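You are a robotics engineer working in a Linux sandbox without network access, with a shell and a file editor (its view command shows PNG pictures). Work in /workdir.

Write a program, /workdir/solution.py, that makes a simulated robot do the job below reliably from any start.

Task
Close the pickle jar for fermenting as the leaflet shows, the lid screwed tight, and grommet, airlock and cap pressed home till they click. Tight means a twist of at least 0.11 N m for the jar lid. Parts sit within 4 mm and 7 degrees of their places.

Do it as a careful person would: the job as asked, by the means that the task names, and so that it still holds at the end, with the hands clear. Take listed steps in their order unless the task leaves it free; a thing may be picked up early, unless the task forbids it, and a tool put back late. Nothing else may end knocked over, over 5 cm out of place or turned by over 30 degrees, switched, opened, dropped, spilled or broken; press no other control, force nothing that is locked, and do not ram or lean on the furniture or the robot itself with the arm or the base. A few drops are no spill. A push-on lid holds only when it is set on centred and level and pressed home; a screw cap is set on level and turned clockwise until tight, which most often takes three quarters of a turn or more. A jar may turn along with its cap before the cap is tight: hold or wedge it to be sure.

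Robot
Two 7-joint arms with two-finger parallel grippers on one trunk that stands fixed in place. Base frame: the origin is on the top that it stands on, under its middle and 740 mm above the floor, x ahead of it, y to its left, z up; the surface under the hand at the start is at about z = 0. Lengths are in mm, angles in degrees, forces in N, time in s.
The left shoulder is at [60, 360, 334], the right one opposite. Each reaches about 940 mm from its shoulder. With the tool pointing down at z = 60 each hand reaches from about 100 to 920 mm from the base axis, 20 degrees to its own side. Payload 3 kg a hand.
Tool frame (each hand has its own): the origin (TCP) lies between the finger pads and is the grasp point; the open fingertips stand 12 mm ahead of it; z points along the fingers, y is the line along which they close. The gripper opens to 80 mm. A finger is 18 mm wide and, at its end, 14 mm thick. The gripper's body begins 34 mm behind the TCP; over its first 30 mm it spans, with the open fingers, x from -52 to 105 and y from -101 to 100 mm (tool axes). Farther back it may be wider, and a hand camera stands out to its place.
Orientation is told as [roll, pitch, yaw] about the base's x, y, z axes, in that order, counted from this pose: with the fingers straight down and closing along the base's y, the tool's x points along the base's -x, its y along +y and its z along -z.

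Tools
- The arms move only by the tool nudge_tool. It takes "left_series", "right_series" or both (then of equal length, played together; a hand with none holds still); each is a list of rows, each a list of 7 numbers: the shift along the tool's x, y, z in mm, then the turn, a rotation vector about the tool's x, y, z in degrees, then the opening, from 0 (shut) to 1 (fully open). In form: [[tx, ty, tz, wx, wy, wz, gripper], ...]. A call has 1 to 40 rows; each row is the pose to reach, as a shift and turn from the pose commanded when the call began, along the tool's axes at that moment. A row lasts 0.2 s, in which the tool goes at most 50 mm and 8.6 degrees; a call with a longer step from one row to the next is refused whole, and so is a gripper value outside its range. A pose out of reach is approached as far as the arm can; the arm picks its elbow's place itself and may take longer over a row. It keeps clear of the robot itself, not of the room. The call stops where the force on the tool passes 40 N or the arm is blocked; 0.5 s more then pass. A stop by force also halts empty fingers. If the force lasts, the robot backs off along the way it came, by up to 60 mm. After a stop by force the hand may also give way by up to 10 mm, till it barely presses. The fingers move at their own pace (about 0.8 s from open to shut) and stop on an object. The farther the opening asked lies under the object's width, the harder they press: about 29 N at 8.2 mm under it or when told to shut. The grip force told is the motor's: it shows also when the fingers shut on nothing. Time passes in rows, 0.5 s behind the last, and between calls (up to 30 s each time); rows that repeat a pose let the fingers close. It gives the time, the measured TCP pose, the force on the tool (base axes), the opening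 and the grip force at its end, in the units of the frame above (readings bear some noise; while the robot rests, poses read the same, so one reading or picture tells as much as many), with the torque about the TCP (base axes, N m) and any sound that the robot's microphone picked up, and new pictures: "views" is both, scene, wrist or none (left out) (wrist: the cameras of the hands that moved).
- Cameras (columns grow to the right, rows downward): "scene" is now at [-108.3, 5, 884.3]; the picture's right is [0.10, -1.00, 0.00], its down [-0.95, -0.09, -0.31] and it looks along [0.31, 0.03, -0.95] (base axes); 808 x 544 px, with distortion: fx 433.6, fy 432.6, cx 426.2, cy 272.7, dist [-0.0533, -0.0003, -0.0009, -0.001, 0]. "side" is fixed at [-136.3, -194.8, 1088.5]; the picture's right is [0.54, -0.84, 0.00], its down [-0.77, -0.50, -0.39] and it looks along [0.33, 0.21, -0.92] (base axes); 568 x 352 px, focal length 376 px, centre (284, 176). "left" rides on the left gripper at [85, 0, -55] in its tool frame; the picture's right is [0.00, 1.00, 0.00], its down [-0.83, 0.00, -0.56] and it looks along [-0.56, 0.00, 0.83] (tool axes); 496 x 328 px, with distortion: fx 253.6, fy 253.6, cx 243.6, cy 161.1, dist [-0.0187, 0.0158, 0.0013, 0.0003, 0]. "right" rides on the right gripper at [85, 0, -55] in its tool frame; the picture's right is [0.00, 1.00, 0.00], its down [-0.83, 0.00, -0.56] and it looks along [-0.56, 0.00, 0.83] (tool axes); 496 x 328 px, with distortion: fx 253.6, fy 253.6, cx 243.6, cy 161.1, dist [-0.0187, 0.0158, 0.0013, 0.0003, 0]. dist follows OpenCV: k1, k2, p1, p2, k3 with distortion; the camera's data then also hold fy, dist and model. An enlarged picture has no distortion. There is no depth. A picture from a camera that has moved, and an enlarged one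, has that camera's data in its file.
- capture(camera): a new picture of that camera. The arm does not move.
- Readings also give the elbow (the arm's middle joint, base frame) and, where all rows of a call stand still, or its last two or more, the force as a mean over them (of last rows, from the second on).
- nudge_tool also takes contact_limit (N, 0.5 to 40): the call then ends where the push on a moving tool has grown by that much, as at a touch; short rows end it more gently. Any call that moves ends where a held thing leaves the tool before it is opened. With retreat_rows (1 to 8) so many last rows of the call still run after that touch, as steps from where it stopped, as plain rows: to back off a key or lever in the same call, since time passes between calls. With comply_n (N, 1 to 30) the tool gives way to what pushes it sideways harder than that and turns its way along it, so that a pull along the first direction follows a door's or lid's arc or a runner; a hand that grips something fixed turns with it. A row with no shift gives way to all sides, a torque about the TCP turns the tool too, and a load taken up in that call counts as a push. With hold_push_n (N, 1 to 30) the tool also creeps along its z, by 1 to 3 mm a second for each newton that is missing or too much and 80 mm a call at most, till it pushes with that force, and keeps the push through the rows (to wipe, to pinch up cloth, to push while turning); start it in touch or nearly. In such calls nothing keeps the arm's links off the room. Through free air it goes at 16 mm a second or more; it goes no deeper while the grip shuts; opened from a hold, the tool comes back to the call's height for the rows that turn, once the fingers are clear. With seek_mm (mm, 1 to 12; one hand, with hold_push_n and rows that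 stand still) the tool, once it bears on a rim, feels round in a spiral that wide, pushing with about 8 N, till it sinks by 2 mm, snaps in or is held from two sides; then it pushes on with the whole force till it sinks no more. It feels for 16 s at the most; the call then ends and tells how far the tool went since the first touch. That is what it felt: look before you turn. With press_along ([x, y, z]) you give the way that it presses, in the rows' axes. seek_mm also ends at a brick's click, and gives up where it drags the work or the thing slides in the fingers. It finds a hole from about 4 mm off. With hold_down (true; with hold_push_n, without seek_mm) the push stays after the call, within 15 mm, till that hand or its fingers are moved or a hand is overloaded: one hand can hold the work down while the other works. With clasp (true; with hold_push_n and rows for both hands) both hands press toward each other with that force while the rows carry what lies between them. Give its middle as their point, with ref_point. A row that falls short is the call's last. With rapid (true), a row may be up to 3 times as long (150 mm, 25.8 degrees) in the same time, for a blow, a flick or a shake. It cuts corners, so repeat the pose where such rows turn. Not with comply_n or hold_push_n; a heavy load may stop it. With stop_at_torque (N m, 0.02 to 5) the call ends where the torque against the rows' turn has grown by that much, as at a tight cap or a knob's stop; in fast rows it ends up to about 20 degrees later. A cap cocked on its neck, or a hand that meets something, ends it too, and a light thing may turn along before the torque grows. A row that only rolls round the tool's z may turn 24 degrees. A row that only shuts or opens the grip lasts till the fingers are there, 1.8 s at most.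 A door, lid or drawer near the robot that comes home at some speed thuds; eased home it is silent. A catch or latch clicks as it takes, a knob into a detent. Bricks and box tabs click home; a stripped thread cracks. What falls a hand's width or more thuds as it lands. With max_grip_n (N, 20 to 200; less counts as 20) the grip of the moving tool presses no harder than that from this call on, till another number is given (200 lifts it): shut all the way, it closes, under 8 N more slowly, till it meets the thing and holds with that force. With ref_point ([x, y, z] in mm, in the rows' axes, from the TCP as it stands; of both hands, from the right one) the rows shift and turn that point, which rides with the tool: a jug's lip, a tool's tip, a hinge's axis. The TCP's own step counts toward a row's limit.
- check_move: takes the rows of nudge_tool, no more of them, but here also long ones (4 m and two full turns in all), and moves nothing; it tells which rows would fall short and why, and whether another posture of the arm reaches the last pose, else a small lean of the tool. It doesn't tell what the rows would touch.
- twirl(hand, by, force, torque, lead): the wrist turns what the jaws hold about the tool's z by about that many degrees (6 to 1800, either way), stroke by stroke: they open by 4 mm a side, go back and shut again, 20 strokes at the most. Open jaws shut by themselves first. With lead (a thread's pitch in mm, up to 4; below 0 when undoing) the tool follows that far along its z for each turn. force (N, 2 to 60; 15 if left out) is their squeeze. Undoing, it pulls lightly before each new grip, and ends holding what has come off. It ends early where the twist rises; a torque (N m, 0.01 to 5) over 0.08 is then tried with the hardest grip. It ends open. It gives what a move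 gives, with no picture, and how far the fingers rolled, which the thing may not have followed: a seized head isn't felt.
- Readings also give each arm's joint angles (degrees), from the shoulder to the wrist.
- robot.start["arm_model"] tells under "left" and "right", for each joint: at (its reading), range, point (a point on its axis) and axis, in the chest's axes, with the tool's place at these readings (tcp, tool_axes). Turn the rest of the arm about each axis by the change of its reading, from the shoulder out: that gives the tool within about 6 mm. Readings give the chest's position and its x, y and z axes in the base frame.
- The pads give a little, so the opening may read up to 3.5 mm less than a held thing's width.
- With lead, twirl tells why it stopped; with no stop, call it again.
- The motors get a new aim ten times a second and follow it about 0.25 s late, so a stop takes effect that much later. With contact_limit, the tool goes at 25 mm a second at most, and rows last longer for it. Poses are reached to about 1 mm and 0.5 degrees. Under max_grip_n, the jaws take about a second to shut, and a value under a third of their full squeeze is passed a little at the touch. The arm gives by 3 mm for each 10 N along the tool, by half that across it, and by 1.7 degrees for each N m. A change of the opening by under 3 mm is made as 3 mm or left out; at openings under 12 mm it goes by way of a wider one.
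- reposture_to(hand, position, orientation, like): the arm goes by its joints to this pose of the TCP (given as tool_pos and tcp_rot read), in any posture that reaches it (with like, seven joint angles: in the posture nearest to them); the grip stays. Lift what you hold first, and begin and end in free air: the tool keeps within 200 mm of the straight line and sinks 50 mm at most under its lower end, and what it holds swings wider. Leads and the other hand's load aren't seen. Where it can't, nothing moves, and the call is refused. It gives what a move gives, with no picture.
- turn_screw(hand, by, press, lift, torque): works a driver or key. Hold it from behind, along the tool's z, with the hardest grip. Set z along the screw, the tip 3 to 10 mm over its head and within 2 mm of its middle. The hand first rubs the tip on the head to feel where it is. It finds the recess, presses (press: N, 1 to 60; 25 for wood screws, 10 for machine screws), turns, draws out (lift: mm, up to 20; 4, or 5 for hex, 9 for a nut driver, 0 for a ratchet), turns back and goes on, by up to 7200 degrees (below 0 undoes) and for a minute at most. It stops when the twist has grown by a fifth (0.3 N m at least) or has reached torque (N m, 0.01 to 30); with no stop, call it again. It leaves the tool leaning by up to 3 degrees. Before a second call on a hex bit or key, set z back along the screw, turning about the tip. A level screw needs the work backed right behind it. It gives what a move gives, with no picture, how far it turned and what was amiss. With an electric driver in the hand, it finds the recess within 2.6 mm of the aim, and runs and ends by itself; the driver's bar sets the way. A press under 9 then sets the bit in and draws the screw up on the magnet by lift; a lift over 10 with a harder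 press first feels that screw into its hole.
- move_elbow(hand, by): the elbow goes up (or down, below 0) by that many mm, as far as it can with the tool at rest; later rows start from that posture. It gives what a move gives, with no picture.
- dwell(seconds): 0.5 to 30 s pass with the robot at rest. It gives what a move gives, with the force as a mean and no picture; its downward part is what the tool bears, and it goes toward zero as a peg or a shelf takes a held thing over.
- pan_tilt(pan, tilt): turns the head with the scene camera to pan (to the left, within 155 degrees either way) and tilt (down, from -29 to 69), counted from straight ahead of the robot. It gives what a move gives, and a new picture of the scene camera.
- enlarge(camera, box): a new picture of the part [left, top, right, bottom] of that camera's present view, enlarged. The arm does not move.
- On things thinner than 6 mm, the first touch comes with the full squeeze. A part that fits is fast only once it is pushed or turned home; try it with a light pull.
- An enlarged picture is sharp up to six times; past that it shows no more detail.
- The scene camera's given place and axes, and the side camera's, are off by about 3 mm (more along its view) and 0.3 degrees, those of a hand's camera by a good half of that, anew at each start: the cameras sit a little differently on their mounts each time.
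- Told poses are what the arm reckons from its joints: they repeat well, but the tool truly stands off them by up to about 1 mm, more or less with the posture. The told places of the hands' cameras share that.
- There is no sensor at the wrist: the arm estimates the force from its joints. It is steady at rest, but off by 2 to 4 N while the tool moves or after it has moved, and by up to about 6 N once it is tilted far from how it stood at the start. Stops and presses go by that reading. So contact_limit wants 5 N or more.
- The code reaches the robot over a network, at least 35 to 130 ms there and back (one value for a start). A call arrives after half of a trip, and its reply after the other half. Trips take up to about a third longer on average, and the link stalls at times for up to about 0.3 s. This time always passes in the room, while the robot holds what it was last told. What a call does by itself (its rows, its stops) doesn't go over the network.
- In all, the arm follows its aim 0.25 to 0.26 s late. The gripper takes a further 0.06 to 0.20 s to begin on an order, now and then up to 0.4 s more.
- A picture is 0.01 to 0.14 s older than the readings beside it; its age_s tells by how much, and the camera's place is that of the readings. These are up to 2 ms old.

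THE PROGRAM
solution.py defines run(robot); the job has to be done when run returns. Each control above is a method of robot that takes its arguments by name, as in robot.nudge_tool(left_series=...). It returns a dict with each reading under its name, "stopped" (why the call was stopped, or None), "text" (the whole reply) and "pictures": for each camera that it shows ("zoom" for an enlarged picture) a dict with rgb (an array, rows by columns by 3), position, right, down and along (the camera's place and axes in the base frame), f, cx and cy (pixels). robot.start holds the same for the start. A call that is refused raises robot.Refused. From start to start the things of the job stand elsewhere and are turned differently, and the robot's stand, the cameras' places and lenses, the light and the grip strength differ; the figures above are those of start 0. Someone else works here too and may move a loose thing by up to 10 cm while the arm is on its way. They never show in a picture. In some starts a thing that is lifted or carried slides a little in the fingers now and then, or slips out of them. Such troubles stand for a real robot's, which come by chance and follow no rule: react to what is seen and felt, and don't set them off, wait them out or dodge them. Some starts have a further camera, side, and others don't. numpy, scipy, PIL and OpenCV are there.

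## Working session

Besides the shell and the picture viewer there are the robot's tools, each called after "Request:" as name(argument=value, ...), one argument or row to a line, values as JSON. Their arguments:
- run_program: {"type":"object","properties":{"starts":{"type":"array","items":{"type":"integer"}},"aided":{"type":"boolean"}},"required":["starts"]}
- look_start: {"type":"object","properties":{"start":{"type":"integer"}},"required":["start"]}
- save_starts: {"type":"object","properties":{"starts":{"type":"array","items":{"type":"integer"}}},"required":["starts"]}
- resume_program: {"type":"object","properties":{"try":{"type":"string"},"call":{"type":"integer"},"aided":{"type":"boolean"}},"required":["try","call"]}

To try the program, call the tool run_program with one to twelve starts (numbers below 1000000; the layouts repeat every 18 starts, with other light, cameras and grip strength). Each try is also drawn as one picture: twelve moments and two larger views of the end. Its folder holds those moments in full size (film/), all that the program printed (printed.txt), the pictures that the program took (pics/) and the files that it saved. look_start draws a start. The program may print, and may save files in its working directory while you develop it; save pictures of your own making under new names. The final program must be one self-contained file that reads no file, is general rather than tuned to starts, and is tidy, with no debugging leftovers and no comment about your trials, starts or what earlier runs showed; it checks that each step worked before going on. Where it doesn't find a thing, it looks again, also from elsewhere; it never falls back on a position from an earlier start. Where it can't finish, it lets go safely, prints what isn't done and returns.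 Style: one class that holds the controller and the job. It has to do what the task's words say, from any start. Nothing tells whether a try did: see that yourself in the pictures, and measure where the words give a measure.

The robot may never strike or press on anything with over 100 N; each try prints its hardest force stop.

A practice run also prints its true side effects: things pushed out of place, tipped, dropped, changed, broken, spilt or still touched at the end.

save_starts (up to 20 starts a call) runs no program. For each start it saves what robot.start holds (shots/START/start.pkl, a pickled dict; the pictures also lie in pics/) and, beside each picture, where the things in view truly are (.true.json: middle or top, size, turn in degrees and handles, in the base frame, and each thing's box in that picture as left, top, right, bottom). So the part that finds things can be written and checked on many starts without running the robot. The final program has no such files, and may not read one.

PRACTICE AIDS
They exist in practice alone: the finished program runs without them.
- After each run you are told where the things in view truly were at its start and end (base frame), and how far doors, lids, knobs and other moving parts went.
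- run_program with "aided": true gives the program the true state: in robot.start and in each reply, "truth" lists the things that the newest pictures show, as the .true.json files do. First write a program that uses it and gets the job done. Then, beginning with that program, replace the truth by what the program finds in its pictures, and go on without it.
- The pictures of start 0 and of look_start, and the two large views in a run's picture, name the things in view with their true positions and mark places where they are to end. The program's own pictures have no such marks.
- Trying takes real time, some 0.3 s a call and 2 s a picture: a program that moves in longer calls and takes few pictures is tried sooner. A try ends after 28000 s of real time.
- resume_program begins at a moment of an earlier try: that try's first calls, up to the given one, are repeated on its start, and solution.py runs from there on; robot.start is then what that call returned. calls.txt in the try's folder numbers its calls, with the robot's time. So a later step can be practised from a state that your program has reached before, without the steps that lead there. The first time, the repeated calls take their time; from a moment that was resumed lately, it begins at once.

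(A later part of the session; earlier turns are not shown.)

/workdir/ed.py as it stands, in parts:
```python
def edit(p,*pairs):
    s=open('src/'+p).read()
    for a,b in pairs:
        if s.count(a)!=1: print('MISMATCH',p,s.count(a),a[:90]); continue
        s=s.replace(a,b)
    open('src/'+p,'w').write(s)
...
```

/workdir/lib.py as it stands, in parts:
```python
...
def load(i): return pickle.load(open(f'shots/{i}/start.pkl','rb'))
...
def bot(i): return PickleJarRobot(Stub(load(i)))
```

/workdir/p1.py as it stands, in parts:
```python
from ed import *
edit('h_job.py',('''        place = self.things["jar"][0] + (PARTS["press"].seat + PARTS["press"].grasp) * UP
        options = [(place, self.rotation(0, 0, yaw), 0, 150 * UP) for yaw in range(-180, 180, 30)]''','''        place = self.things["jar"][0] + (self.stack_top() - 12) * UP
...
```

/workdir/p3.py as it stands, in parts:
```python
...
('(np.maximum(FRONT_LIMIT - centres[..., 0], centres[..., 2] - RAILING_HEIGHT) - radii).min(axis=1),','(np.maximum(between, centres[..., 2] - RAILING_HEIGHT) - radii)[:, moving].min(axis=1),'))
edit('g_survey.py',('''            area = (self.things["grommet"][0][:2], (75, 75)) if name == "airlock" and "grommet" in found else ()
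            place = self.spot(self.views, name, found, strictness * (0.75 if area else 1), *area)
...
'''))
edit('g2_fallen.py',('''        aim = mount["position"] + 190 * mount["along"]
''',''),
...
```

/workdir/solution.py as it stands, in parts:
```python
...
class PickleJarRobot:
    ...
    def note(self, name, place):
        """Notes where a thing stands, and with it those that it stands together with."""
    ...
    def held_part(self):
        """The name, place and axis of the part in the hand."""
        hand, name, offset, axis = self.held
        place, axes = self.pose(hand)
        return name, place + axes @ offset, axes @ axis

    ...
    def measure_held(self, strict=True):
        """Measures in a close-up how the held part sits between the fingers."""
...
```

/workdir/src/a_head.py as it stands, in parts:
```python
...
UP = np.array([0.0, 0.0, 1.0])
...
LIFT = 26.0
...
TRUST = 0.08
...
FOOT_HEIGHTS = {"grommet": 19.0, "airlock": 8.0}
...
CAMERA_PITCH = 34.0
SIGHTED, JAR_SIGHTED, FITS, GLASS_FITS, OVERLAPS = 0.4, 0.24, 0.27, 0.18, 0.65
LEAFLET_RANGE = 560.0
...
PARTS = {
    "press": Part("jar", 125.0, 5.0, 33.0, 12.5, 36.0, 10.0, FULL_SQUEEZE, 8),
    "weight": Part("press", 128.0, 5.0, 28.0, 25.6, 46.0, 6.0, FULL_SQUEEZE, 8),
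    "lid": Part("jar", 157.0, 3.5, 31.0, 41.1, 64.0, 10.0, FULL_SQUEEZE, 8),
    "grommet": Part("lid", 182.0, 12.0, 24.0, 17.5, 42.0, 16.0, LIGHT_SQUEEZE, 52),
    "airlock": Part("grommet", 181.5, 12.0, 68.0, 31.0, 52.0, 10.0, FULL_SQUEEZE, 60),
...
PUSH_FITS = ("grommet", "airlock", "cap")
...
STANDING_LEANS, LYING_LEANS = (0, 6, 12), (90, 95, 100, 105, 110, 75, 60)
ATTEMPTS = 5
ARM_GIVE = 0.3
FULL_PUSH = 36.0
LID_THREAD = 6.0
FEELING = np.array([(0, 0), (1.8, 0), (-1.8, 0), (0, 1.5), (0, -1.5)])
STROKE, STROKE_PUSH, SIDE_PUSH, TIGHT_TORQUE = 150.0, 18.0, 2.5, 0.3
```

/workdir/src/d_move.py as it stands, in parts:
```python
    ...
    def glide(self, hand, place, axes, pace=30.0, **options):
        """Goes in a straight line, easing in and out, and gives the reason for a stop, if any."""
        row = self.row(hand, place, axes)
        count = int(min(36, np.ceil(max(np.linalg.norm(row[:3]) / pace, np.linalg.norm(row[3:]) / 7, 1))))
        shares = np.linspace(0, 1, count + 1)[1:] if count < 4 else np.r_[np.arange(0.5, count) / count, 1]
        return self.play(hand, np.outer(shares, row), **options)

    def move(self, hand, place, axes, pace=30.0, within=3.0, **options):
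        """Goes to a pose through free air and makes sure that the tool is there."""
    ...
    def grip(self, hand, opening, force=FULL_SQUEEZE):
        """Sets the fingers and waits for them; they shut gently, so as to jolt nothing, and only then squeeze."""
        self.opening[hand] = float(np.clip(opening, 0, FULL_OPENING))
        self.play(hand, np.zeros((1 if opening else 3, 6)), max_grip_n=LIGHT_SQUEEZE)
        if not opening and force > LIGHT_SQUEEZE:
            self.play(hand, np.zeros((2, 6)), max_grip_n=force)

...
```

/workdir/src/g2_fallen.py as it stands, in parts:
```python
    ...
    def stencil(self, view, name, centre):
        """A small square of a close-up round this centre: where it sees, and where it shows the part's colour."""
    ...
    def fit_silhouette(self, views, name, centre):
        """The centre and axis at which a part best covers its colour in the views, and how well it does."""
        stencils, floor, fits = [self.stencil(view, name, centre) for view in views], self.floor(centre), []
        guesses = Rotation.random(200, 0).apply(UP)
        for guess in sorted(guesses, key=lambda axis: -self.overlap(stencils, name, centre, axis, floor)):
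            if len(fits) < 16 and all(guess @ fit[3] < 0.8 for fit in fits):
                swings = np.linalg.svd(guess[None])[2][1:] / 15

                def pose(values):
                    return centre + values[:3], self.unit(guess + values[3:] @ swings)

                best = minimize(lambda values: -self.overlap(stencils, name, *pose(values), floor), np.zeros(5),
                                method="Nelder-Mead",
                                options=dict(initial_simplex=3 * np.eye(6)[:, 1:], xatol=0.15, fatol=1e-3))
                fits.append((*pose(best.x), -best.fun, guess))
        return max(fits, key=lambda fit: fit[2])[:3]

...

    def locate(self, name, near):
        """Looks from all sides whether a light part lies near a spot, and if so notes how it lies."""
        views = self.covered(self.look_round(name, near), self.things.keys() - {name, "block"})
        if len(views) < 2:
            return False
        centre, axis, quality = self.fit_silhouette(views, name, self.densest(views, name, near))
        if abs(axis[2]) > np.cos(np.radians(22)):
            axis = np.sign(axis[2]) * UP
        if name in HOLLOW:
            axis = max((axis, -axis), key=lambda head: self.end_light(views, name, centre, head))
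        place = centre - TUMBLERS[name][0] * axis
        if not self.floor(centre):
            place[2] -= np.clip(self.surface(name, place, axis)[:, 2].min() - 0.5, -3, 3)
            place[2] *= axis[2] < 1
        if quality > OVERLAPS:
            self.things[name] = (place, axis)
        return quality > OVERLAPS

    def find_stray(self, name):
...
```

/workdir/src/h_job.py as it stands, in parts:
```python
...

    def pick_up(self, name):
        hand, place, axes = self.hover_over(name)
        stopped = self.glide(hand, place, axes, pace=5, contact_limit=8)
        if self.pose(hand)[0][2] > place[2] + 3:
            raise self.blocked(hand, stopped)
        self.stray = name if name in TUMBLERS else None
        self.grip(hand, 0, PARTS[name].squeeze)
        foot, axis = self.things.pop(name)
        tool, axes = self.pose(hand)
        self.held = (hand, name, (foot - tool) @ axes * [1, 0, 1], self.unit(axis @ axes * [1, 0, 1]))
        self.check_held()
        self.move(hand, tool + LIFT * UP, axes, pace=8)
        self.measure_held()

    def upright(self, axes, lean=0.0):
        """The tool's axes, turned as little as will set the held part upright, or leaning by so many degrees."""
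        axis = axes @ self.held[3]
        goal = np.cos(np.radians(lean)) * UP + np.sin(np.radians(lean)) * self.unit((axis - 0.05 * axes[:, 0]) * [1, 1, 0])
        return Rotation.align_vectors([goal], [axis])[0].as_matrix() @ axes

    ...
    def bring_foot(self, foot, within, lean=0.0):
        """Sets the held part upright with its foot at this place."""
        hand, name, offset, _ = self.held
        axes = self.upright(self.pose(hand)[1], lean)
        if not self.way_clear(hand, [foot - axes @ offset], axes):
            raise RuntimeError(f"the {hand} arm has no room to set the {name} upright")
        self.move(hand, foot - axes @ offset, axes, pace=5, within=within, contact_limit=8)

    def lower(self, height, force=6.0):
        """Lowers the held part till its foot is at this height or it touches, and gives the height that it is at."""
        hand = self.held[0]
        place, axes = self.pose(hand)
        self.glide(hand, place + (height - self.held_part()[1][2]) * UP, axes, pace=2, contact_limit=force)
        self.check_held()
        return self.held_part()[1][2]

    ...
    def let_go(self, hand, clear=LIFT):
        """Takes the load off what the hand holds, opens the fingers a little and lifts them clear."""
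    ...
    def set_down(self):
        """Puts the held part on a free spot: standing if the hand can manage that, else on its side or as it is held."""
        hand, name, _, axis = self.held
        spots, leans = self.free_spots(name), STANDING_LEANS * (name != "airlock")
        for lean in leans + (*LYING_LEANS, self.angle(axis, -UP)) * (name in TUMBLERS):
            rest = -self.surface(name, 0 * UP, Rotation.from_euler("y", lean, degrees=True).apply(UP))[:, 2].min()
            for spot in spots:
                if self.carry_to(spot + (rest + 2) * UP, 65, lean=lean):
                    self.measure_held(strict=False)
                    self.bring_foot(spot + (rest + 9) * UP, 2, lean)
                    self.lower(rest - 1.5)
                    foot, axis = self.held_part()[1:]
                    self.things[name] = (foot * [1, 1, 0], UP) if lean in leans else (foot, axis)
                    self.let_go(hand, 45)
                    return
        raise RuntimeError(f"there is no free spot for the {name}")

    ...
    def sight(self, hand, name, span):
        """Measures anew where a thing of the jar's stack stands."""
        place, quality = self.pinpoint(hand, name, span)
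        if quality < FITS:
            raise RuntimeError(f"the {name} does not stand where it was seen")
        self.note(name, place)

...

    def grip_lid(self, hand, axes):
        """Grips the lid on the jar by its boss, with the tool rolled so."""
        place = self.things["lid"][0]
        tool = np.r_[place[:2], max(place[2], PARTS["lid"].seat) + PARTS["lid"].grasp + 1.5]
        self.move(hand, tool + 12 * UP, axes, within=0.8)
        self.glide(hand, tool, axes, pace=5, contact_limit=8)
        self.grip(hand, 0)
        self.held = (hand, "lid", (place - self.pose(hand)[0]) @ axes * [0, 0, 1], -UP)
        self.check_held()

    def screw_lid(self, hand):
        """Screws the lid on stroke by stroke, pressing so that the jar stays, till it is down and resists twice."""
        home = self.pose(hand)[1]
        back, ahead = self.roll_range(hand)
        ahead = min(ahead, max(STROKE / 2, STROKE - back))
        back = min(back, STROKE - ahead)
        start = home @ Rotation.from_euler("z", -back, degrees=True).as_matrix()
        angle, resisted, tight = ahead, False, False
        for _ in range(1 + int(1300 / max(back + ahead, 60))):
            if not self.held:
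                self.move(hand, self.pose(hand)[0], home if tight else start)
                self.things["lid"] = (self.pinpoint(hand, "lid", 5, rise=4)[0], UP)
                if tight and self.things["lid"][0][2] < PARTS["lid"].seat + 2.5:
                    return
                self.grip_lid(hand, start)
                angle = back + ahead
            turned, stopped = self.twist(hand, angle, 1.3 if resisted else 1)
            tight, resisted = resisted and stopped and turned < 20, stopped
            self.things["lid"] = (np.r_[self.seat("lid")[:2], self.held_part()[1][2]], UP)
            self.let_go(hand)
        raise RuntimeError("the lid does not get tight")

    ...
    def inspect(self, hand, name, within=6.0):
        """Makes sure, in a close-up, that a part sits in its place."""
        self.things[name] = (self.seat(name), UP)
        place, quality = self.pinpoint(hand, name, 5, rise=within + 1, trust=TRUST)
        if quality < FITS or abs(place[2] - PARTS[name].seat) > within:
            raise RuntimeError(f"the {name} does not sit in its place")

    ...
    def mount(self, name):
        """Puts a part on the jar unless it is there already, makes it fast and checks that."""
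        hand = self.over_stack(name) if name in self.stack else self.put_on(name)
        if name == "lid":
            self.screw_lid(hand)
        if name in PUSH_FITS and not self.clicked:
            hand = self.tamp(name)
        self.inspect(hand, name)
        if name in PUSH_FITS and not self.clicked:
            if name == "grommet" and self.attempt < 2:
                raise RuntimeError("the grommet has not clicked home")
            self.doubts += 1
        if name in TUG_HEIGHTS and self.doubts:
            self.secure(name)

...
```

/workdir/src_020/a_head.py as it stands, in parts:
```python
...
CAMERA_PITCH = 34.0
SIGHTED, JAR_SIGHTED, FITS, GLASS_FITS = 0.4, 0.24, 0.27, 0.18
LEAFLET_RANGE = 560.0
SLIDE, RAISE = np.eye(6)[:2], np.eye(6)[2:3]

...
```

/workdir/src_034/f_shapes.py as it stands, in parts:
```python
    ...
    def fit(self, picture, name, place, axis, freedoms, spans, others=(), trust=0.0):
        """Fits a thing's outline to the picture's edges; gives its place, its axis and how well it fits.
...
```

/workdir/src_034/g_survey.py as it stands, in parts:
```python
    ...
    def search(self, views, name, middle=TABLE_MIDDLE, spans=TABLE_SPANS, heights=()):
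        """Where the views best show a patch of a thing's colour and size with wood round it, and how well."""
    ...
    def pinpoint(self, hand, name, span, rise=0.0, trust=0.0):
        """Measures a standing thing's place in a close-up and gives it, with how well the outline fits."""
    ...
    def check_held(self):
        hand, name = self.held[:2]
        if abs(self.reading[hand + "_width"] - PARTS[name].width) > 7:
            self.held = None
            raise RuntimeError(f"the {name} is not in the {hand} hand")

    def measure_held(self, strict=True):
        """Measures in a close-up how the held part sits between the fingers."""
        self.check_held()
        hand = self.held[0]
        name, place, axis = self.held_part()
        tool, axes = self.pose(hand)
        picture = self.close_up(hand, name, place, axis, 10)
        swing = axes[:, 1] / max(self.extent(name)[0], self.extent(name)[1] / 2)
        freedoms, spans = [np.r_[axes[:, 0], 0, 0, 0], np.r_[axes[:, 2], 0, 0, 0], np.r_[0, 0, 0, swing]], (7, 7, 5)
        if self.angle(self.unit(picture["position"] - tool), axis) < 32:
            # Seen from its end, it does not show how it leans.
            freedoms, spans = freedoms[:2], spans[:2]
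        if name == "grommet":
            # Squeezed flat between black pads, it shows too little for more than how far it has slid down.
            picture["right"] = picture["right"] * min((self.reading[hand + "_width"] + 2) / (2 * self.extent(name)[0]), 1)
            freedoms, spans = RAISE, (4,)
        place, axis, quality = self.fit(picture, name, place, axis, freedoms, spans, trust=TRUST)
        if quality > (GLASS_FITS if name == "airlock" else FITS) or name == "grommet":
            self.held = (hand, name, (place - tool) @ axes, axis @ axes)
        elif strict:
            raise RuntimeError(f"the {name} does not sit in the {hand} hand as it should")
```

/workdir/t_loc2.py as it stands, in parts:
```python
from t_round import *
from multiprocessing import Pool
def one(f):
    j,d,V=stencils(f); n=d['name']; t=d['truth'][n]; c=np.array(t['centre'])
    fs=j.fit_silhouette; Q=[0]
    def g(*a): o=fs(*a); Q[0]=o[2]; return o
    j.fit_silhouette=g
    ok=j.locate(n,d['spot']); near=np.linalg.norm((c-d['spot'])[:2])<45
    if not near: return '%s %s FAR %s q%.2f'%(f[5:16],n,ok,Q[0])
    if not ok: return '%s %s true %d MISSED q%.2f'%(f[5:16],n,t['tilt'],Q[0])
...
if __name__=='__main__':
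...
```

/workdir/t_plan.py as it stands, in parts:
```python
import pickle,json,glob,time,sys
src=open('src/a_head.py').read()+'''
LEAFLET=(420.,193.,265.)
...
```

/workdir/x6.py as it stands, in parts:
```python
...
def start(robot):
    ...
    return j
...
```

View /workdir/v/a.png

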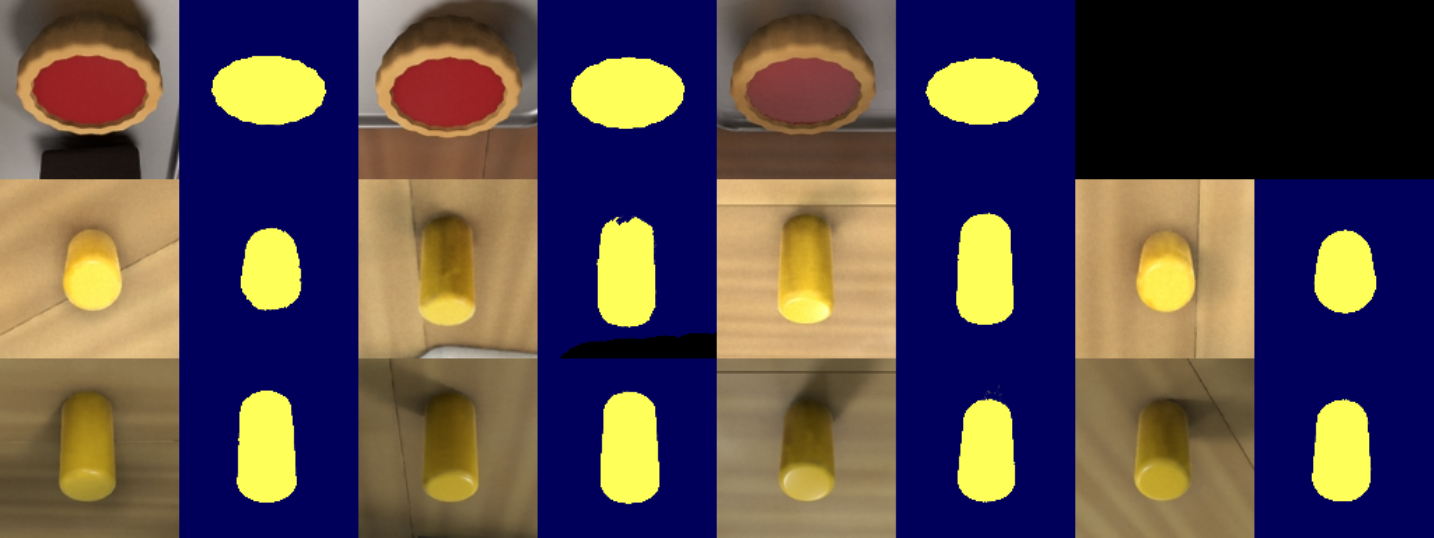

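```bash
cd /workdir && python3 - <<'E'
from ed import *
edit('g2_fallen.py',
('''        stencils, floor, fits = [self.stencil(view, name, centre) for view in views], self.floor(centre), []
''','''        stencils, fits = [self.stencil(view, name, centre) for view in views], []
        floor = self.floor(centre) * (name in FOOT_HEIGHTS)
'''),
('''    def locate(self, name, near):
        """Looks from all sides whether a light part lies near a spot, and if so notes how it lies."""''',
'''    def locate(self, name, near):
        """Looks from all sides whether a light part lies near a spot, and if so notes how it lies."""'''),
('''        if quality > OVERLAPS:
            self.things[name] = (place, axis)
        return quality > OVERLAPS
''','''        found = quality > OVERLAPS[self.attempt > 2]
        if found:
            self.things[name] = (place, axis)
        return found
'''))
edit('a_head.py',('SIGHTED, JAR_SIGHTED, FITS, GLASS_FITS, OVERLAPS = 0.4, 0.24, 0.27, 0.18, 0.65','''SIGHTED, JAR_SIGHTED, FITS, GLASS_FITS = 0.4, 0.24, 0.27, 0.18
# How well a fallen part's silhouette has to match, at first and in the last attempts.
OVERLAPS = (0.78, 0.65)'''))
E
python3 t_loc2.py v/loc_c.txt; grep -v "FAR False\|MISSED q0.00" v/loc_c.txt | awk '{q=$NF; if ($NF=="BAD") print; else {sub("q","",q); if (q<0.88) print}}'
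for s in 26 20 64; do echo "-- $s"; awk '/== mount lid/{f=1} /== screw_lid/{f=0} f' runs/034_start$s/log.txt | grep -B7 -A0 "^!! \(pick\|set\)" | cut -c1-190 | sed 's/, /,/g'; done
```

```text
021_start53 airlock true 0 got 0 e1.0 q0.83 
021_start57 airlock true 0 got 0 e1.1 q0.87 
-- 26
 149.5 nudge l [512.8,100.6,100.6] [0.0,0.1,-20.0] F [-1.9,0.6,-1.1] Mz -0.09 w 63.5 0.1   
   FIT031 lid [490.9,113.2,0.0] moved [-21.1,13.2,0.0] lean 0.0 q 0.55 err [22.9,-16.8,0.0] tilt 0
 150.9 nudge l [490.6,113.9,57.3] [-0.1,0.0,-20.0] F [-2.1,0.4,-0.5] Mz -0.13 w 63.5 0.1   
 151.7 nudge l [491.3,112.9,57.6] [0.0,0.0,-20.0] F [-2.2,0.1,-0.7] Mz -0.03 w 63.5 0.0   
   FIT032 lid [491.6,108.4,0.0] moved [0.7,-4.8,0.0] lean 0.0 q 0.03 err [24.6,-21.6,0.0] tilt 0
 152.9 nudge l [511.6,99.7,100.8] [0.0,0.1,-20.1] F [-2.4,1.0,0.8] Mz -0.07 w 63.5 0.1   
   search lid 1 [469.9,128.2,0.0] 0.36 err [2.9,-1.8,0.0] tilt 0
!! pick_up RuntimeError('the lid does not stand where it was seen')
-- 20
 169.7 nudge r [25.0,122.2,33.3] [-0.3,-14.8,-130.1] F [-0.7,-0.4,2.5] Mz 0.04 w 63.6 0.0  {'contact_limit': 8} 
 171.1 nudge r [25.0,122.1,33.3] [-0.3,-14.8,-130.1] F [-0.6,-0.6,2.7] Mz 0.04 w 41.0 50.3  {'max_grip_n': 200} 
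 172.7 nudge r [24.9,122.5,59.0] [-0.3,-14.8,-130.1] F [-1.0,0.2,-0.6] Mz 0.0 w 41.0 50.5   
   FIT033 lid [24.6,122.4,25.6] moved [0.2,0.2,-0.1] lean 0.8 q 0.52 err [0.8,1.5,-0.4] tilt 0
== set_down
 197.7 nudge r [29.5,130.7,101.3] [0.1,-15.1,-130.2] F [-1.2,0.3,0.5] Mz 0.05 w 42.0 0.1   
 198.2 nudge r [29.4,130.9,108.6] [0.0,-15.0,-129.6] F [-0.8,-0.9,0.7] Mz 0.03 w 4.2 0.1 [29,36,61,129,-30,49,-119]  [': the held thing left the tool; the commanded pose is now t
!! set_down RuntimeError('the right hand does not get where it should (stopped in row 1 (right hand): the held thing left the tool; the commanded pose is now the measured one)')
-- 64
 206.6 nudge r [64.7,203.8,400.7] [0.0,-15.2,120.2] F [-1.5,-1.3,-2.5] Mz -0.21 w 40.4 36.1   
 209.6 repos r [219.2,159.7,400.0] [0.0,-14.6,-165.1] F [-1.1,0.2,1.3] Mz -0.07 w 40.0 35.7   
   plan ('right','park',80.0,'room',29,[29.1,3.0,40.5,104.6,10.1,81.8,-127.4])
 213.0 nudge r [219.0,160.1,98.2] [0.0,-14.5,-165.2] F [-0.3,1.7,-0.6] Mz 0.03 w 40.0 35.4   
   FIT035 lid [220.1,160.4,58.6] moved [0.4,0.1,-6.4] lean 4.4 q 0.26 err [2.4,0.7,4.6] tilt 1
   SLANT 15 lean 0
 216.8 nudge r [219.6,160.2,44.4] [0.0,-14.6,-165.2] F [-0.4,-0.3,2.6] Mz -0.03 w 40.0 34.6  {'contact_limit': 8} [": the force on the tool changed by as much as was asked; the command
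!! set_down RuntimeError("the right hand does not get where it should (stopped in row 13 (right hand): the force on the tool changed by as much as was asked; the commanded pose now lies on t
```

```bash
cd /workdir && cat > t_mover.py <<'E'
import pickle,glob,sys,re,numpy as np
for r in sorted(sum((glob.glob('runs/'+a) for a in sys.argv[1:]),[])):
    last=None
    F=sorted(glob.glob(f'{r}/fit*.pkl'),key=lambda f:int(re.findall(r'(\d+)[_.]',f.split('/')[-1])[0]))
    for f in F:
        T=pickle.load(open(f,'rb'))['truth']
        if 'jar' in T:
            v=np.array(T['jar']['centre'][:2])
            if last is not None and np.linalg.norm(v-last)>12: print(r[5:],f.split('/')[-1],last,v,T['press']['centre'],T['weight']['centre'])
            last=v
E
python3 t_mover.py '018*' '019*' '020*' '021*' '022*' '023*' '034*'
```

```text
(no output)
```

```bash
cd /workdir && cat > t_mover.py <<'E'
import pickle,glob,sys,re,numpy as np,collections
C=collections.Counter()
for r in sorted(sum((glob.glob('runs/'+a) for a in sys.argv[1:]),[])):
    F=sorted(glob.glob(f'{r}/fit*.pkl')+glob.glob(f'{r}/view*.pkl'),key=lambda f:int(re.findall(r'(\d+)[_.]',f.split('/')[-1])[0]))
    first={}; done=set()
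    for f in F:
        T=pickle.load(open(f,'rb'))['truth']
        for n,t in T.items():
            c=np.array(t['centre']); first.setdefault(n,c)
            if n not in done and abs(c[2]-first[n][2])>3: done.add(n)
            if n not in done and np.linalg.norm(c-first[n])>12:
                done.add(n); C[n]+=1
                if n not in('press','weight','lid','bell','cap'): print(r[5:],n,f.split('/')[-1],first[n],c,'press',T['press']['centre'])
print(C)
E
python3 t_mover.py '018*' '019*' '020*' '021*' '022*' '023*' '034*'
```

```text
018_start2 jar view006.pkl [173.  55.  85.] [106.  42.  85.] press [230.0, 177.0, 20.0]
034_start44 wall view151.pkl [ 395. -860.    2.] [ 395. -913.    2.] press [406.0, 227.0, 145.0]
Counter({'press': 5, 'weight': 3, 'bell': 3, 'lid': 3, 'cap': 2, 'jar': 1, 'wall': 1})
```

```bash
cd /workdir && python3 - <<'E'
from ed import *
edit('h_job.py',
('self.bring_foot(spot + (rest + 9) * UP, 2, lean)','self.bring_foot(spot + (rest + 18) * UP, 2, lean)'),
('''    def grip_lid(self, hand, axes):
        """Grips the lid on the jar by its boss, with the tool rolled so."""
        place = self.things["lid"][0]
        tool = np.r_[place[:2], max(place[2], PARTS["lid"].seat) + PARTS["lid"].grasp + 1.5]
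        self.move(hand, tool + 12 * UP, axes, within=0.8)
        self.glide(hand, tool, axes, pace=5, contact_limit=8)
        self.grip(hand, 0)
        self.held = (hand, "lid", (place - self.pose(hand)[0]) @ axes * [0, 0, 1], -UP)
        self.check_held()
''','''    def grip_boss(self, hand, name, axes, above):
        """Grips the weight or the lid on the jar by its boss, with the tool rolled so and that much higher than usual."""
        place = self.things[name][0]
        tool = np.r_[place[:2], max(place[2], PARTS[name].seat) + PARTS[name].grasp + above]
        self.move(hand, tool + 12 * UP, axes, within=0.8)
        self.glide(hand, tool, axes, pace=5, contact_limit=8)
        self.grip(hand, 0)
        self.held = (hand, name, (place - self.pose(hand)[0]) @ axes * [0, 0, 1], -UP)
        self.check_held()

    def centre_weight(self, hand):
        """Slides the weight, and the press with it, to the middle of the jar if it is not there."""
        hover, axes = self.pose(hand)
        for _ in range(3):
            self.sight(hand, "jar", 4)
            self.things["weight"] = (self.pinpoint(hand, "weight", 9)[0], UP)
            miss = (self.things["jar"][0] - self.things["weight"][0]) * [1, 1, 0]
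            if np.linalg.norm(miss) < OFF_CENTRE:
                return
            self.grip(hand, PARTS["weight"].width + PARTS["weight"].release)
            self.grip_boss(hand, "weight", axes, 6)
            self.move(hand, self.pose(hand)[0] + miss, axes, pace=1, within=0.6, contact_limit=8)
            self.let_go(hand)
            self.move(hand, hover, axes)
        raise RuntimeError("the weight does not lie in the middle of the jar")
'''),
('self.grip_lid(hand, start)','self.grip_boss(hand, "lid", start, 1.5)'),
('''        self.inspect(hand, name)
        if name in PUSH_FITS and not self.clicked:''','''        self.inspect(hand, name)
        if name == "weight":
            self.centre_weight(hand)
        if name in PUSH_FITS and not self.clicked:'''))
edit('a_head.py',('LID_THREAD = 6.0\n','LID_THREAD = 6.0\nOFF_CENTRE = 2.4\n'))
edit('g_survey.py',('''        place, axis, quality = self.fit(picture, name, place, axis, freedoms, spans, trust=TRUST)
        if quality > (GLASS_FITS if name == "airlock" else FITS) or name == "grommet":
            self.held = (hand, name, (place - tool) @ axes, axis @ axes)
        elif strict:
''','''        for scope in (1, 1.8):
            foot, lean, quality = self.fit(picture, name, place, axis, freedoms, scope * np.array(spans), trust=TRUST)
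            if quality > (GLASS_FITS if name == "airlock" else FITS) or name == "grommet":
                self.held = (hand, name, (foot - tool) @ axes, lean @ axes)
                return
        if strict:
'''))
E
cat > t_refit.py <<'E'
from lib import *
f=sys.argv[1]; d=pickle.load(open(f,'rb')); j=bot(int(re.search(r'start(\d+)',f).group(1))%18)
o=j.fit(d['picture'],d['name'],d['place'],d['axis'],d['freedoms'],1.8*np.array(d['spans']),trust=0.08); print(o,d['truth'][d['name']]['centre'])
E
python3 t_refit.py runs/034_start64/fit035_lid.pkl; python3 t_refit.py $(grep -B1 "does not sit in the left hand" runs/034_start25/log.txt | grep -o "FIT[0-9]* airlock" | sed 's/FIT/runs\/034_start25\/fit/; s/ /_/; s/$/.pkl/'); grep -B3 "does not sit in the left hand" runs/034_start25/log.txt | cut -c1-160|head -4; sed -n '/def sight/,/self.note/p' src/h_job.py; cat e.py
```

```text
(array([220.48331045, 160.49190753,  53.87781168]), array([-0.03612391, -0.00954435,  0.99930174]), np.float64(0.5212868140862286)) [219.0, 160.0, 71.0]
(array([ 265.11594562, -175.62262091,   11.39487317]), array([-0.00111266,  0.00204593,  0.99999729]), np.float64(0.4766137501596766)) [265.0, -175.0, 52.0]
 503.8 nudge l [264.9, -175.5, 76.2] [0.2, 0.2, -110.0] F [0.7, 0.5, 0.9] Mz 0.16 w 32.0 34.1  {'max_grip_n': 200} 
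 505.4 nudge l [265.1, -175.2, 102.8] [0.1, 0.2, -110.0] F [0.5, 0.5, -0.4] Mz -0.03 w 30.0 34.6   
   FIT085 airlock [266.1, -172.8, 27.8] moved [0.8, 2.1, -6.8] lean 3.5 q 0.15 err [0.2, -0.2, 16.7] tilt 0
!! pick_up RuntimeError('the airlock does not sit in the left hand as it should')
    def sight(self, hand, name, span):
        """Measures anew where a thing of the jar's stack stands."""
        place, quality = self.pinpoint(hand, name, span)
        if quality < FITS:
            raise RuntimeError(f"the {name} does not stand where it was seen")
        self.note(name, place)
def run(robot):
    j=Logged(robot); t0=time.time()
    try: j.run()
    except Exception: log(traceback.format_exc()); print(traceback.format_exc()[-300:])
    print('real',round(time.time()-t0),'attempts',j.tries,"|".join(j.heard))
```

```bash
cd /workdir && python3 - <<'E'
from ed import *
edit('h_job.py',
('''                self.things["lid"] = (self.pinpoint(hand, "lid", 5, rise=4)[0], UP)
''','''                self.note("lid", self.pinpoint(hand, "lid", 5, rise=4)[0])
'''),
('''    def pick_up(self, name):
''','''    def pick_up(self, name):
        """Grips a part and lifts it a little; if it slides in the fingers, it is put back."""
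'''),
('''        self.move(hand, tool + LIFT * UP, axes, pace=8)
        self.measure_held()
''','''        self.move(hand, tool + LIFT * UP, axes, pace=8)
        self.measure_held()
        if self.held_part()[1][2] < foot[2] + LIFT - 8:
            self.lower(foot[2] - 1)
            self.let_go(hand)
            self.things[name] = (foot, axis)
            raise RuntimeError(f"the {name} slides in the {hand} hand")
'''))
edit('a_head.py',('ATTEMPTS = 5','ATTEMPTS = 6'))
E
sh mk.sh && python3 -m pyflakes solution.py 2>/dev/null | head; python3 -c "import ast;ast.parse(open('solution.py').read())"
```

```text
(no output)
```

Request:
run_program(
  starts=[67,68,69,70,71,72,73,74,75,76,77,78],
  aided=true,
)

```text
start 67: the program ran to its end; ended at 662 s after 446 calls; force stops 0; side effects: none; picture: runs/042_start67/film.png
truly, at the start (base frame, mm): pickle jar middle [193.0, 16.0, 85.0], turned -104.0 degrees; pickle press middle [282.0, 162.0, 20.0], turned -89.0 degrees; stoneware weight middle [129.0, -160.0, 15.0], turned -74.0 degrees; airlock bell middle [254.0, 242.0, 22.0], turned -85.0 degrees; jar lid middle [77.0, 210.0, 17.0], turned -124.0 degrees; rubber grommet middle [274.0, -169.0, 29.0], turned -121.0 degrees; airlock middle [243.0, -223.0, 49.0], turned -121.0 degrees; dust cap middle [230.0, -331.0, 7.0], turned -94.0 degrees; leaflet middle [487.0, 284.0, 133.0], turned -89.0 degrees
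truly, at the end (base frame, mm): pickle jar middle [193.0, 15.0, 85.0], turned -102.0 degrees; pickle press middle [193.0, 15.0, 145.0], turned -58.0 degrees; stoneware weight middle [194.0, 16.0, 142.0], turned -44.0 degrees; airlock bell middle [193.0, 15.0, 239.0], turned -75.0 degrees; jar lid middle [193.0, 15.0, 174.0], turned 26.0 degrees; rubber grommet middle [193.0, 15.0, 192.0], turned 96.0 degrees; airlock middle [193.0, 15.0, 222.0], turned -110.0 degrees; dust cap middle [193.0, 15.0, 260.0], turned -63.0 degrees; parts block middle [258.0, -197.0, 14.0], turned -121.0 degrees
The jar is closed: press, weight, lid, grommet, airlock, bell, cap are in their places.
real 1905 attempts [] snap|snap|snap|pop|snap

start 68: the program ran to its end; ended at 727 s after 456 calls; force stops 0; side effects: none; picture: runs/042_start68/film.png
truly, at the start (base frame, mm): pickle jar middle [162.0, 33.0, 85.0], turned -85.0 degrees; pickle press middle [163.0, 199.0, 20.0], turned -97.0 degrees; stoneware weight middle [42.0, -109.0, 15.0], turned -121.0 degrees; airlock bell middle [237.0, 248.0, 22.0], turned -126.0 degrees; jar lid middle [12.0, 223.0, 17.0], turned -87.0 degrees; rubber grommet middle [204.0, -136.0, 29.0], turned -81.0 degrees; airlock middle [214.0, -198.0, 49.0], turned -81.0 degrees; dust cap middle [95.0, -209.0, 7.0], turned -107.0 degrees; leaflet middle [399.0, 167.0, 133.0], turned -97.0 degrees
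truly, at the end (base frame, mm): pickle jar middle [162.0, 35.0, 85.0], turned -83.0 degrees; pickle press middle [162.0, 35.0, 145.0], turned -84.0 degrees; stoneware weight middle [162.0, 35.0, 142.0], turned -83.0 degrees; airlock bell middle [161.0, 35.0, 239.0], turned -26.0 degrees; jar lid middle [162.0, 35.0, 174.0], turned -172.0 degrees; rubber grommet middle [162.0, 35.0, 192.0], turned 38.0 degrees; airlock middle [162.0, 35.0, 222.0], turned -80.0 degrees; dust cap middle [162.0, 35.0, 260.0], turned -132.0 degrees; leaflet middle [399.0, 167.0, 133.0], turned -97.0 degrees; parts block middle [209.0, -168.0, 14.0], turned -81.0 degrees
The jar is closed: press, weight, lid, grommet, airlock, bell, cap are in their places.
real 2044 attempts [] snap|snap|snap, pop|snap

start 69: the program ran to its end; ended at 609 s after 410 calls; force stops 0; side effects: none; picture: runs/042_start69/film.png
truly, at the start (base frame, mm): pickle jar middle [150.0, -20.0, 85.0], turned -84.0 degrees; pickle press middle [189.0, 96.0, 20.0], turned -96.0 degrees; stoneware weight middle [146.0, -186.0, 15.0], turned -116.0 degrees; airlock bell middle [186.0, 188.0, 22.0], turned -64.0 degrees; jar lid middle [67.0, 167.0, 17.0], turned -101.0 degrees; rubber grommet middle [268.0, -69.0, 29.0], turned -97.0 degrees; airlock middle [260.0, -130.0, 49.0], turned -97.0 degrees; dust cap middle [33.0, -178.0, 7.0], turned -97.0 degrees; leaflet middle [421.0, 373.0, 133.0], turned -103.0 degrees
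truly, at the end (base frame, mm): pickle jar middle [149.0, -20.0, 85.0], turned -82.0 degrees; pickle press middle [149.0, -19.0, 145.0], turned -84.0 degrees; stoneware weight middle [149.0, -19.0, 142.0], turned -114.0 degrees; airlock bell middle [149.0, -19.0, 239.0], turned -72.0 degrees; jar lid middle [149.0, -20.0, 174.0], turned 54.0 degrees; rubber grommet middle [149.0, -20.0, 192.0], turned -96.0 degrees; airlock middle [149.0, -20.0, 222.0], turned -128.0 degrees; dust cap middle [149.0, -20.0, 260.0], turned -77.0 degrees; parts block middle [264.0, -100.0, 14.0], turned -97.0 degrees
The jar is closed: press, weight, lid, grommet, airlock, bell, cap are in their places.
real 1699 attempts [] snap|snap|snap|pop|snap

start 70: the program ran to its end; ended at 822 s after 508 calls; force stops 0; side effects: none; picture: runs/042_start70/film.png
truly, at the start (base frame, mm): pickle jar middle [157.0, 11.0, 85.0], turned -79.0 degrees; pickle press middle [193.0, 223.0, 20.0], turned -92.0 degrees; stoneware weight middle [85.0, -154.0, 15.0], turned -75.0 degrees; airlock bell middle [250.0, 321.0, 22.0], turned -67.0 degrees; jar lid middle [44.0, 195.0, 17.0], turned -97.0 degrees; rubber grommet middle [189.0, -163.0, 29.0], turned -96.0 degrees; airlock middle [182.0, -224.0, 49.0], turned -96.0 degrees; dust cap middle [202.0, -308.0, 7.0], turned -52.0 degrees; leaflet middle [402.0, 399.0, 133.0], turned -83.0 degrees
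truly, at the end (base frame, mm): pickle jar middle [156.0, 10.0, 85.0], turned -77.0 degrees; pickle press middle [156.0, 10.0, 145.0], turned -90.0 degrees; stoneware weight middle [156.0, 10.0, 142.0], turned -73.0 degrees; airlock bell middle [156.0, 9.0, 239.0], turned -88.0 degrees; jar lid middle [156.0, 10.0, 174.0], turned 62.0 degrees; rubber grommet middle [156.0, 10.0, 192.0], turned 24.0 degrees; airlock middle [156.0, 10.0, 222.0], turned -97.0 degrees; dust cap middle [156.0, 10.0, 260.0], turned -56.0 degrees; parts block middle [186.0, -195.0, 14.0], turned -96.0 degrees
The jar is closed: press, weight, lid, grommet, airlock, bell, cap are in their places.
real 2182 attempts ['lid', 'lid'] snap|snap|snap, pop|snap

start 71: the program ran to its end; ended at 677 s after 436 calls; force stops 0; side effects: none; picture: runs/042_start71/film.png
truly, at the start (base frame, mm): pickle jar middle [178.0, 1.0, 85.0], turned -101.0 degrees; pickle press middle [310.0, 201.0, 20.0], turned -56.0 degrees; stoneware weight middle [105.0, -114.0, 15.0], turned -80.0 degrees; airlock bell middle [259.0, 284.0, 22.0], turned -96.0 degrees; jar lid middle [109.0, 137.0, 17.0], turned -70.0 degrees; rubber grommet middle [343.0, -121.0, 29.0], turned -96.0 degrees; airlock middle [336.0, -183.0, 49.0], turned -96.0 degrees; dust cap middle [114.0, -189.0, 7.0], turned -88.0 degrees; leaflet middle [504.0, 241.0, 133.0], turned -96.0 degrees; parts block middle [339.0, -153.0, 14.0], turned -96.0 degrees
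truly, at the end (base frame, mm): pickle jar middle [178.0, 0.0, 85.0], turned -98.0 degrees; pickle press middle [178.0, 1.0, 145.0], turned -63.0 degrees; stoneware weight middle [178.0, 1.0, 142.0], turned 95.0 degrees; airlock bell middle [178.0, 0.0, 239.0], turned -99.0 degrees; jar lid middle [178.0, 0.0, 174.0], turned 72.0 degrees; rubber grommet middle [178.0, 0.0, 192.0], turned -33.0 degrees; airlock middle [178.0, 0.0, 222.0], turned -105.0 degrees; dust cap middle [178.0, 0.0, 260.0], turned -102.0 degrees; parts block middle [339.0, -153.0, 14.0], turned -96.0 degrees
The jar is closed: press, weight, lid, grommet, airlock, bell, cap are in their places.
real 1897 attempts [] snap|snap|snap, pop|snap

start 72: the program ran to its end; ended at 697 s after 481 calls; force stops 0; side effects: none; picture: runs/042_start72/film.png
truly, at the start (base frame, mm): pickle jar middle [163.0, -6.0, 85.0], turned -72.0 degrees; pickle press middle [198.0, 158.0, 20.0], turned -67.0 degrees; stoneware weight middle [103.0, -148.0, 15.0], turned -62.0 degrees; airlock bell middle [226.0, 256.0, 22.0], turned -84.0 degrees; jar lid middle [82.0, 215.0, 17.0], turned -102.0 degrees; rubber grommet middle [239.0, -144.0, 29.0], turned -74.0 degrees; airlock middle [256.0, -204.0, 49.0], turned -74.0 degrees; dust cap middle [-1.0, -196.0, 7.0], turned -63.0 degrees; leaflet middle [443.0, 295.0, 133.0], turned -97.0 degrees
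truly, at the end (base frame, mm): pickle jar middle [162.0, -7.0, 85.0], turned -70.0 degrees; airlock bell middle [162.0, -6.0, 239.0], turned -82.0 degrees; jar lid middle [162.0, -7.0, 174.0], turned 116.0 degrees; rubber grommet middle [162.0, -8.0, 192.0], turned -103.0 degrees; airlock middle [162.0, -8.0, 222.0], turned -75.0 degrees; dust cap middle [162.0, -8.0, 260.0], turned -63.0 degrees; parts block middle [248.0, -175.0, 14.0], turned -74.0 degrees
The jar is closed: press, weight, lid, grommet, airlock, bell, cap are in their places.
real 2024 attempts ['grommet'] snap|snap|snap, pop|snap

start 73: the program ran to its end; ended at 792 s after 483 calls; force stops 0; side effects: none; picture: runs/042_start73/film.png
truly, at the start (base frame, mm): pickle jar middle [165.0, 52.0, 85.0], turned -113.0 degrees; pickle press middle [211.0, 209.0, 20.0], turned -86.0 degrees; stoneware weight middle [129.0, -106.0, 15.0], turned -120.0 degrees; airlock bell middle [162.0, 293.0, 22.0], turned -100.0 degrees; jar lid middle [52.0, 213.0, 17.0], turned -62.0 degrees; rubber grommet middle [249.0, -158.0, 29.0], turned -97.0 degrees; airlock middle [241.0, -219.0, 49.0], turned -97.0 degrees; dust cap middle [57.0, -234.0, 7.0], turned -118.0 degrees; leaflet middle [421.0, 316.0, 133.0], turned -93.0 degrees
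truly, at the end (base frame, mm): pickle jar middle [165.0, 52.0, 85.0], turned -111.0 degrees; pickle press middle [165.0, 53.0, 145.0], turned -83.0 degrees; stoneware weight middle [166.0, 54.0, 142.0], turned -72.0 degrees; airlock bell middle [167.0, 52.0, 239.0], turned -145.0 degrees; jar lid middle [165.0, 52.0, 174.0], turned 152.0 degrees; rubber grommet middle [165.0, 52.0, 192.0], turned 42.0 degrees; airlock middle [165.0, 52.0, 222.0], turned -76.0 degrees; dust cap middle [165.0, 52.0, 260.0], turned -159.0 degrees
The jar is closed: press, weight, lid, grommet, airlock, bell, cap are in their places.
real 2156 attempts [] snap|snap|snap|pop|snap

start 74: the program ran to its end; ended at 1008 s after 586 calls; force stops 0; side effects: none; picture: runs/042_start74/film.png
truly, at the start (base frame, mm): pickle jar middle [173.0, 55.0, 85.0], turned -116.0 degrees; pickle press middle [230.0, 177.0, 20.0], turned -90.0 degrees; stoneware weight middle [138.0, -184.0, 15.0], turned -95.0 degrees; airlock bell middle [166.0, 321.0, 22.0], turned -81.0 degrees; jar lid middle [24.0, 122.0, 17.0], turned -64.0 degrees; rubber grommet middle [342.0, -94.0, 29.0], turned -62.0 degrees; airlock middle [371.0, -149.0, 49.0], turned -62.0 degrees; dust cap middle [-5.0, -168.0, 7.0], turned -54.0 degrees; leaflet middle [432.0, 312.0, 133.0], turned -100.0 degrees
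truly, at the end (base frame, mm): pickle jar middle [173.0, 55.0, 85.0], turned -114.0 degrees; pickle press middle [174.0, 56.0, 145.0], turned 14.0 degrees; stoneware weight middle [174.0, 56.0, 142.0], turned 162.0 degrees; airlock bell middle [172.0, 54.0, 239.0], turned -46.0 degrees; jar lid middle [173.0, 55.0, 174.0], turned 82.0 degrees; rubber grommet middle [173.0, 55.0, 192.0], turned -23.0 degrees; airlock middle [173.0, 55.0, 222.0], turned -21.0 degrees; dust cap middle [173.0, 55.0, 260.0], turned -171.0 degrees
The jar is closed: press, weight, lid, grommet, airlock, bell, cap are in their places.
real 2613 attempts ['lid', 'lid', 'lid'] thud|snap|snap|snap, pop|snap

start 75: the program ran to its end; ended at 477 s after 237 calls; force stops 0; side effects: none; picture: runs/042_start75/film.png
truly, at the start (base frame, mm): pickle jar middle [140.0, 48.0, 85.0], turned -72.0 degrees; pickle press middle [248.0, 177.0, 20.0], turned -100.0 degrees; stoneware weight middle [185.0, -183.0, 15.0], turned -102.0 degrees; airlock bell middle [256.0, 333.0, 22.0], turned -62.0 degrees; jar lid middle [13.0, 197.0, 17.0], turned -108.0 degrees; rubber grommet middle [282.0, -107.0, 29.0], turned -67.0 degrees; airlock middle [307.0, -164.0, 49.0], turned -67.0 degrees; dust cap middle [58.0, -163.0, 7.0], turned -64.0 degrees; leaflet middle [424.0, 283.0, 133.0], turned -92.0 degrees
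truly, at the end (base frame, mm): pickle jar middle [140.0, 48.0, 85.0], turned -72.0 degrees; pickle press middle [140.0, 47.0, 145.0], turned -22.0 degrees; stoneware weight middle [140.0, 47.0, 142.0], turned -90.0 degrees; airlock bell middle [256.0, 333.0, 22.0], turned -62.0 degrees; jar lid middle [13.0, 197.0, 17.0], turned -108.0 degrees; rubber grommet middle [282.0, -107.0, 29.0], turned -67.0 degrees; airlock middle [307.0, -164.0, 49.0], turned -67.0 degrees; dust cap middle [58.0, -163.0, 7.0], turned -64.0 degrees
Stopped, because this was not found: weight. Not done: weight, lid, grommet, airlock, bell, cap
real 1134 attempts ['weight', 'weight', 'weight', 'weight', 'weight']

start 76: the program ran to its end; ended at 698 s after 466 calls; force stops 0; side effects: none; picture: runs/042_start76/film.png
truly, at the start (base frame, mm): pickle jar middle [190.0, -10.0, 85.0], turned -107.0 degrees; pickle press middle [307.0, 155.0, 20.0], turned -114.0 degrees; stoneware weight middle [140.0, -182.0, 15.0], turned -111.0 degrees; airlock bell middle [44.0, 239.0, 22.0], turned -106.0 degrees; jar lid middle [75.0, 144.0, 17.0], turned -110.0 degrees; rubber grommet middle [268.0, -192.0, 29.0], turned -94.0 degrees; airlock middle [263.0, -254.0, 49.0], turned -94.0 degrees; dust cap middle [152.0, -273.0, 7.0], turned -68.0 degrees; leaflet middle [514.0, 272.0, 133.0], turned -90.0 degrees
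truly, at the end (base frame, mm): pickle jar middle [188.0, -12.0, 85.0], turned -105.0 degrees; pickle press middle [188.0, -10.0, 145.0], turned -101.0 degrees; stoneware weight middle [188.0, -10.0, 142.0], turned -99.0 degrees; airlock bell middle [189.0, -11.0, 239.0], turned -111.0 degrees; jar lid middle [188.0, -12.0, 174.0], turned 46.0 degrees; rubber grommet middle [188.0, -12.0, 192.0], turned 24.0 degrees; airlock middle [188.0, -12.0, 222.0], turned -75.0 degrees; dust cap middle [188.0, -12.0, 260.0], turned -89.0 degrees; parts block middle [265.0, -224.0, 14.0], turned -94.0 degrees
The jar is closed: press, weight, lid, grommet, airlock, bell, cap are in their places.
real 1940 attempts [] snap|snap|snap|pop|snap

start 77: the program ran to its end; ended at 1195 s after 713 calls; force stops 0; side effects: none; picture: runs/042_start77/film.png
truly, at the start (base frame, mm): pickle jar middle [114.0, -169.0, 85.0], turned 63.0 degrees; pickle press middle [-45.0, -179.0, 20.0], turned 100.0 degrees; stoneware weight middle [235.0, -16.0, 15.0], turned 90.0 degrees; airlock bell middle [176.0, -425.0, 22.0], turned 96.0 degrees; jar lid middle [286.0, -315.0, 17.0], turned 96.0 degrees; rubber grommet middle [121.0, 104.0, 29.0], turned 119.0 degrees; airlock middle [91.0, 158.0, 49.0], turned 119.0 degrees; dust cap middle [213.0, 127.0, 7.0], turned 85.0 degrees
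truly, at the end (base frame, mm): pickle jar middle [115.0, -167.0, 85.0], turned 67.0 degrees; pickle press middle [115.0, -167.0, 145.0], turned 103.0 degrees; stoneware weight middle [116.0, -167.0, 142.0], turned 69.0 degrees; airlock bell middle [116.0, -166.0, 239.0], turned -154.0 degrees; jar lid middle [115.0, -167.0, 174.0], turned -83.0 degrees; rubber grommet middle [115.0, -167.0, 192.0], turned -66.0 degrees; airlock middle [115.0, -167.0, 222.0], turned -140.0 degrees; dust cap middle [115.0, -167.0, 260.0], turned 5.0 degrees
The jar is closed: press, weight, lid, grommet, airlock, bell, cap are in their places.
real 2999 attempts ['press', 'press'] snap|snap|pop|snap|snap|pop|snap

start 78: the program ran to its end; ended at 1253 s after 734 calls; force stops 0; side effects: none; picture: runs/042_start78/film.png
truly, at the start (base frame, mm): pickle jar middle [196.0, 41.0, 85.0], turned -111.0 degrees; pickle press middle [138.0, 211.0, 20.0], turned -122.0 degrees; stoneware weight middle [68.0, -139.0, 15.0], turned -80.0 degrees; airlock bell middle [292.0, 226.0, 22.0], turned -107.0 degrees; jar lid middle [8.0, 204.0, 17.0], turned -87.0 degrees; rubber grommet middle [217.0, -109.0, 29.0], turned -76.0 degrees; airlock middle [232.0, -170.0, 49.0], turned -76.0 degrees; dust cap middle [101.0, -222.0, 7.0], turned -89.0 degrees; leaflet middle [491.0, 338.0, 133.0], turned -99.0 degrees
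truly, at the end (base frame, mm): pickle jar middle [196.0, 41.0, 85.0], turned -109.0 degrees; pickle press middle [199.0, 44.0, 145.0], turned -119.0 degrees; stoneware weight middle [199.0, 43.0, 142.0], turned 31.0 degrees; airlock bell middle [196.0, 40.0, 239.0], turned 120.0 degrees; jar lid middle [196.0, 41.0, 174.0], turned 0.0 degrees; rubber grommet middle [196.0, 41.0, 192.0], turned 39.0 degrees; airlock middle [196.0, 41.0, 222.0], turned -60.0 degrees; dust cap middle [196.0, 41.0, 260.0], turned -125.0 degrees; parts block middle [225.0, -140.0, 14.0], turned -76.0 degrees
The jar is closed: press, weight, lid, grommet, airlock, bell, cap are in their places.
real 3107 attempts ['lid', 'bell', 'bell'] snap|snap|thud|thud|snap|pop|snap
```

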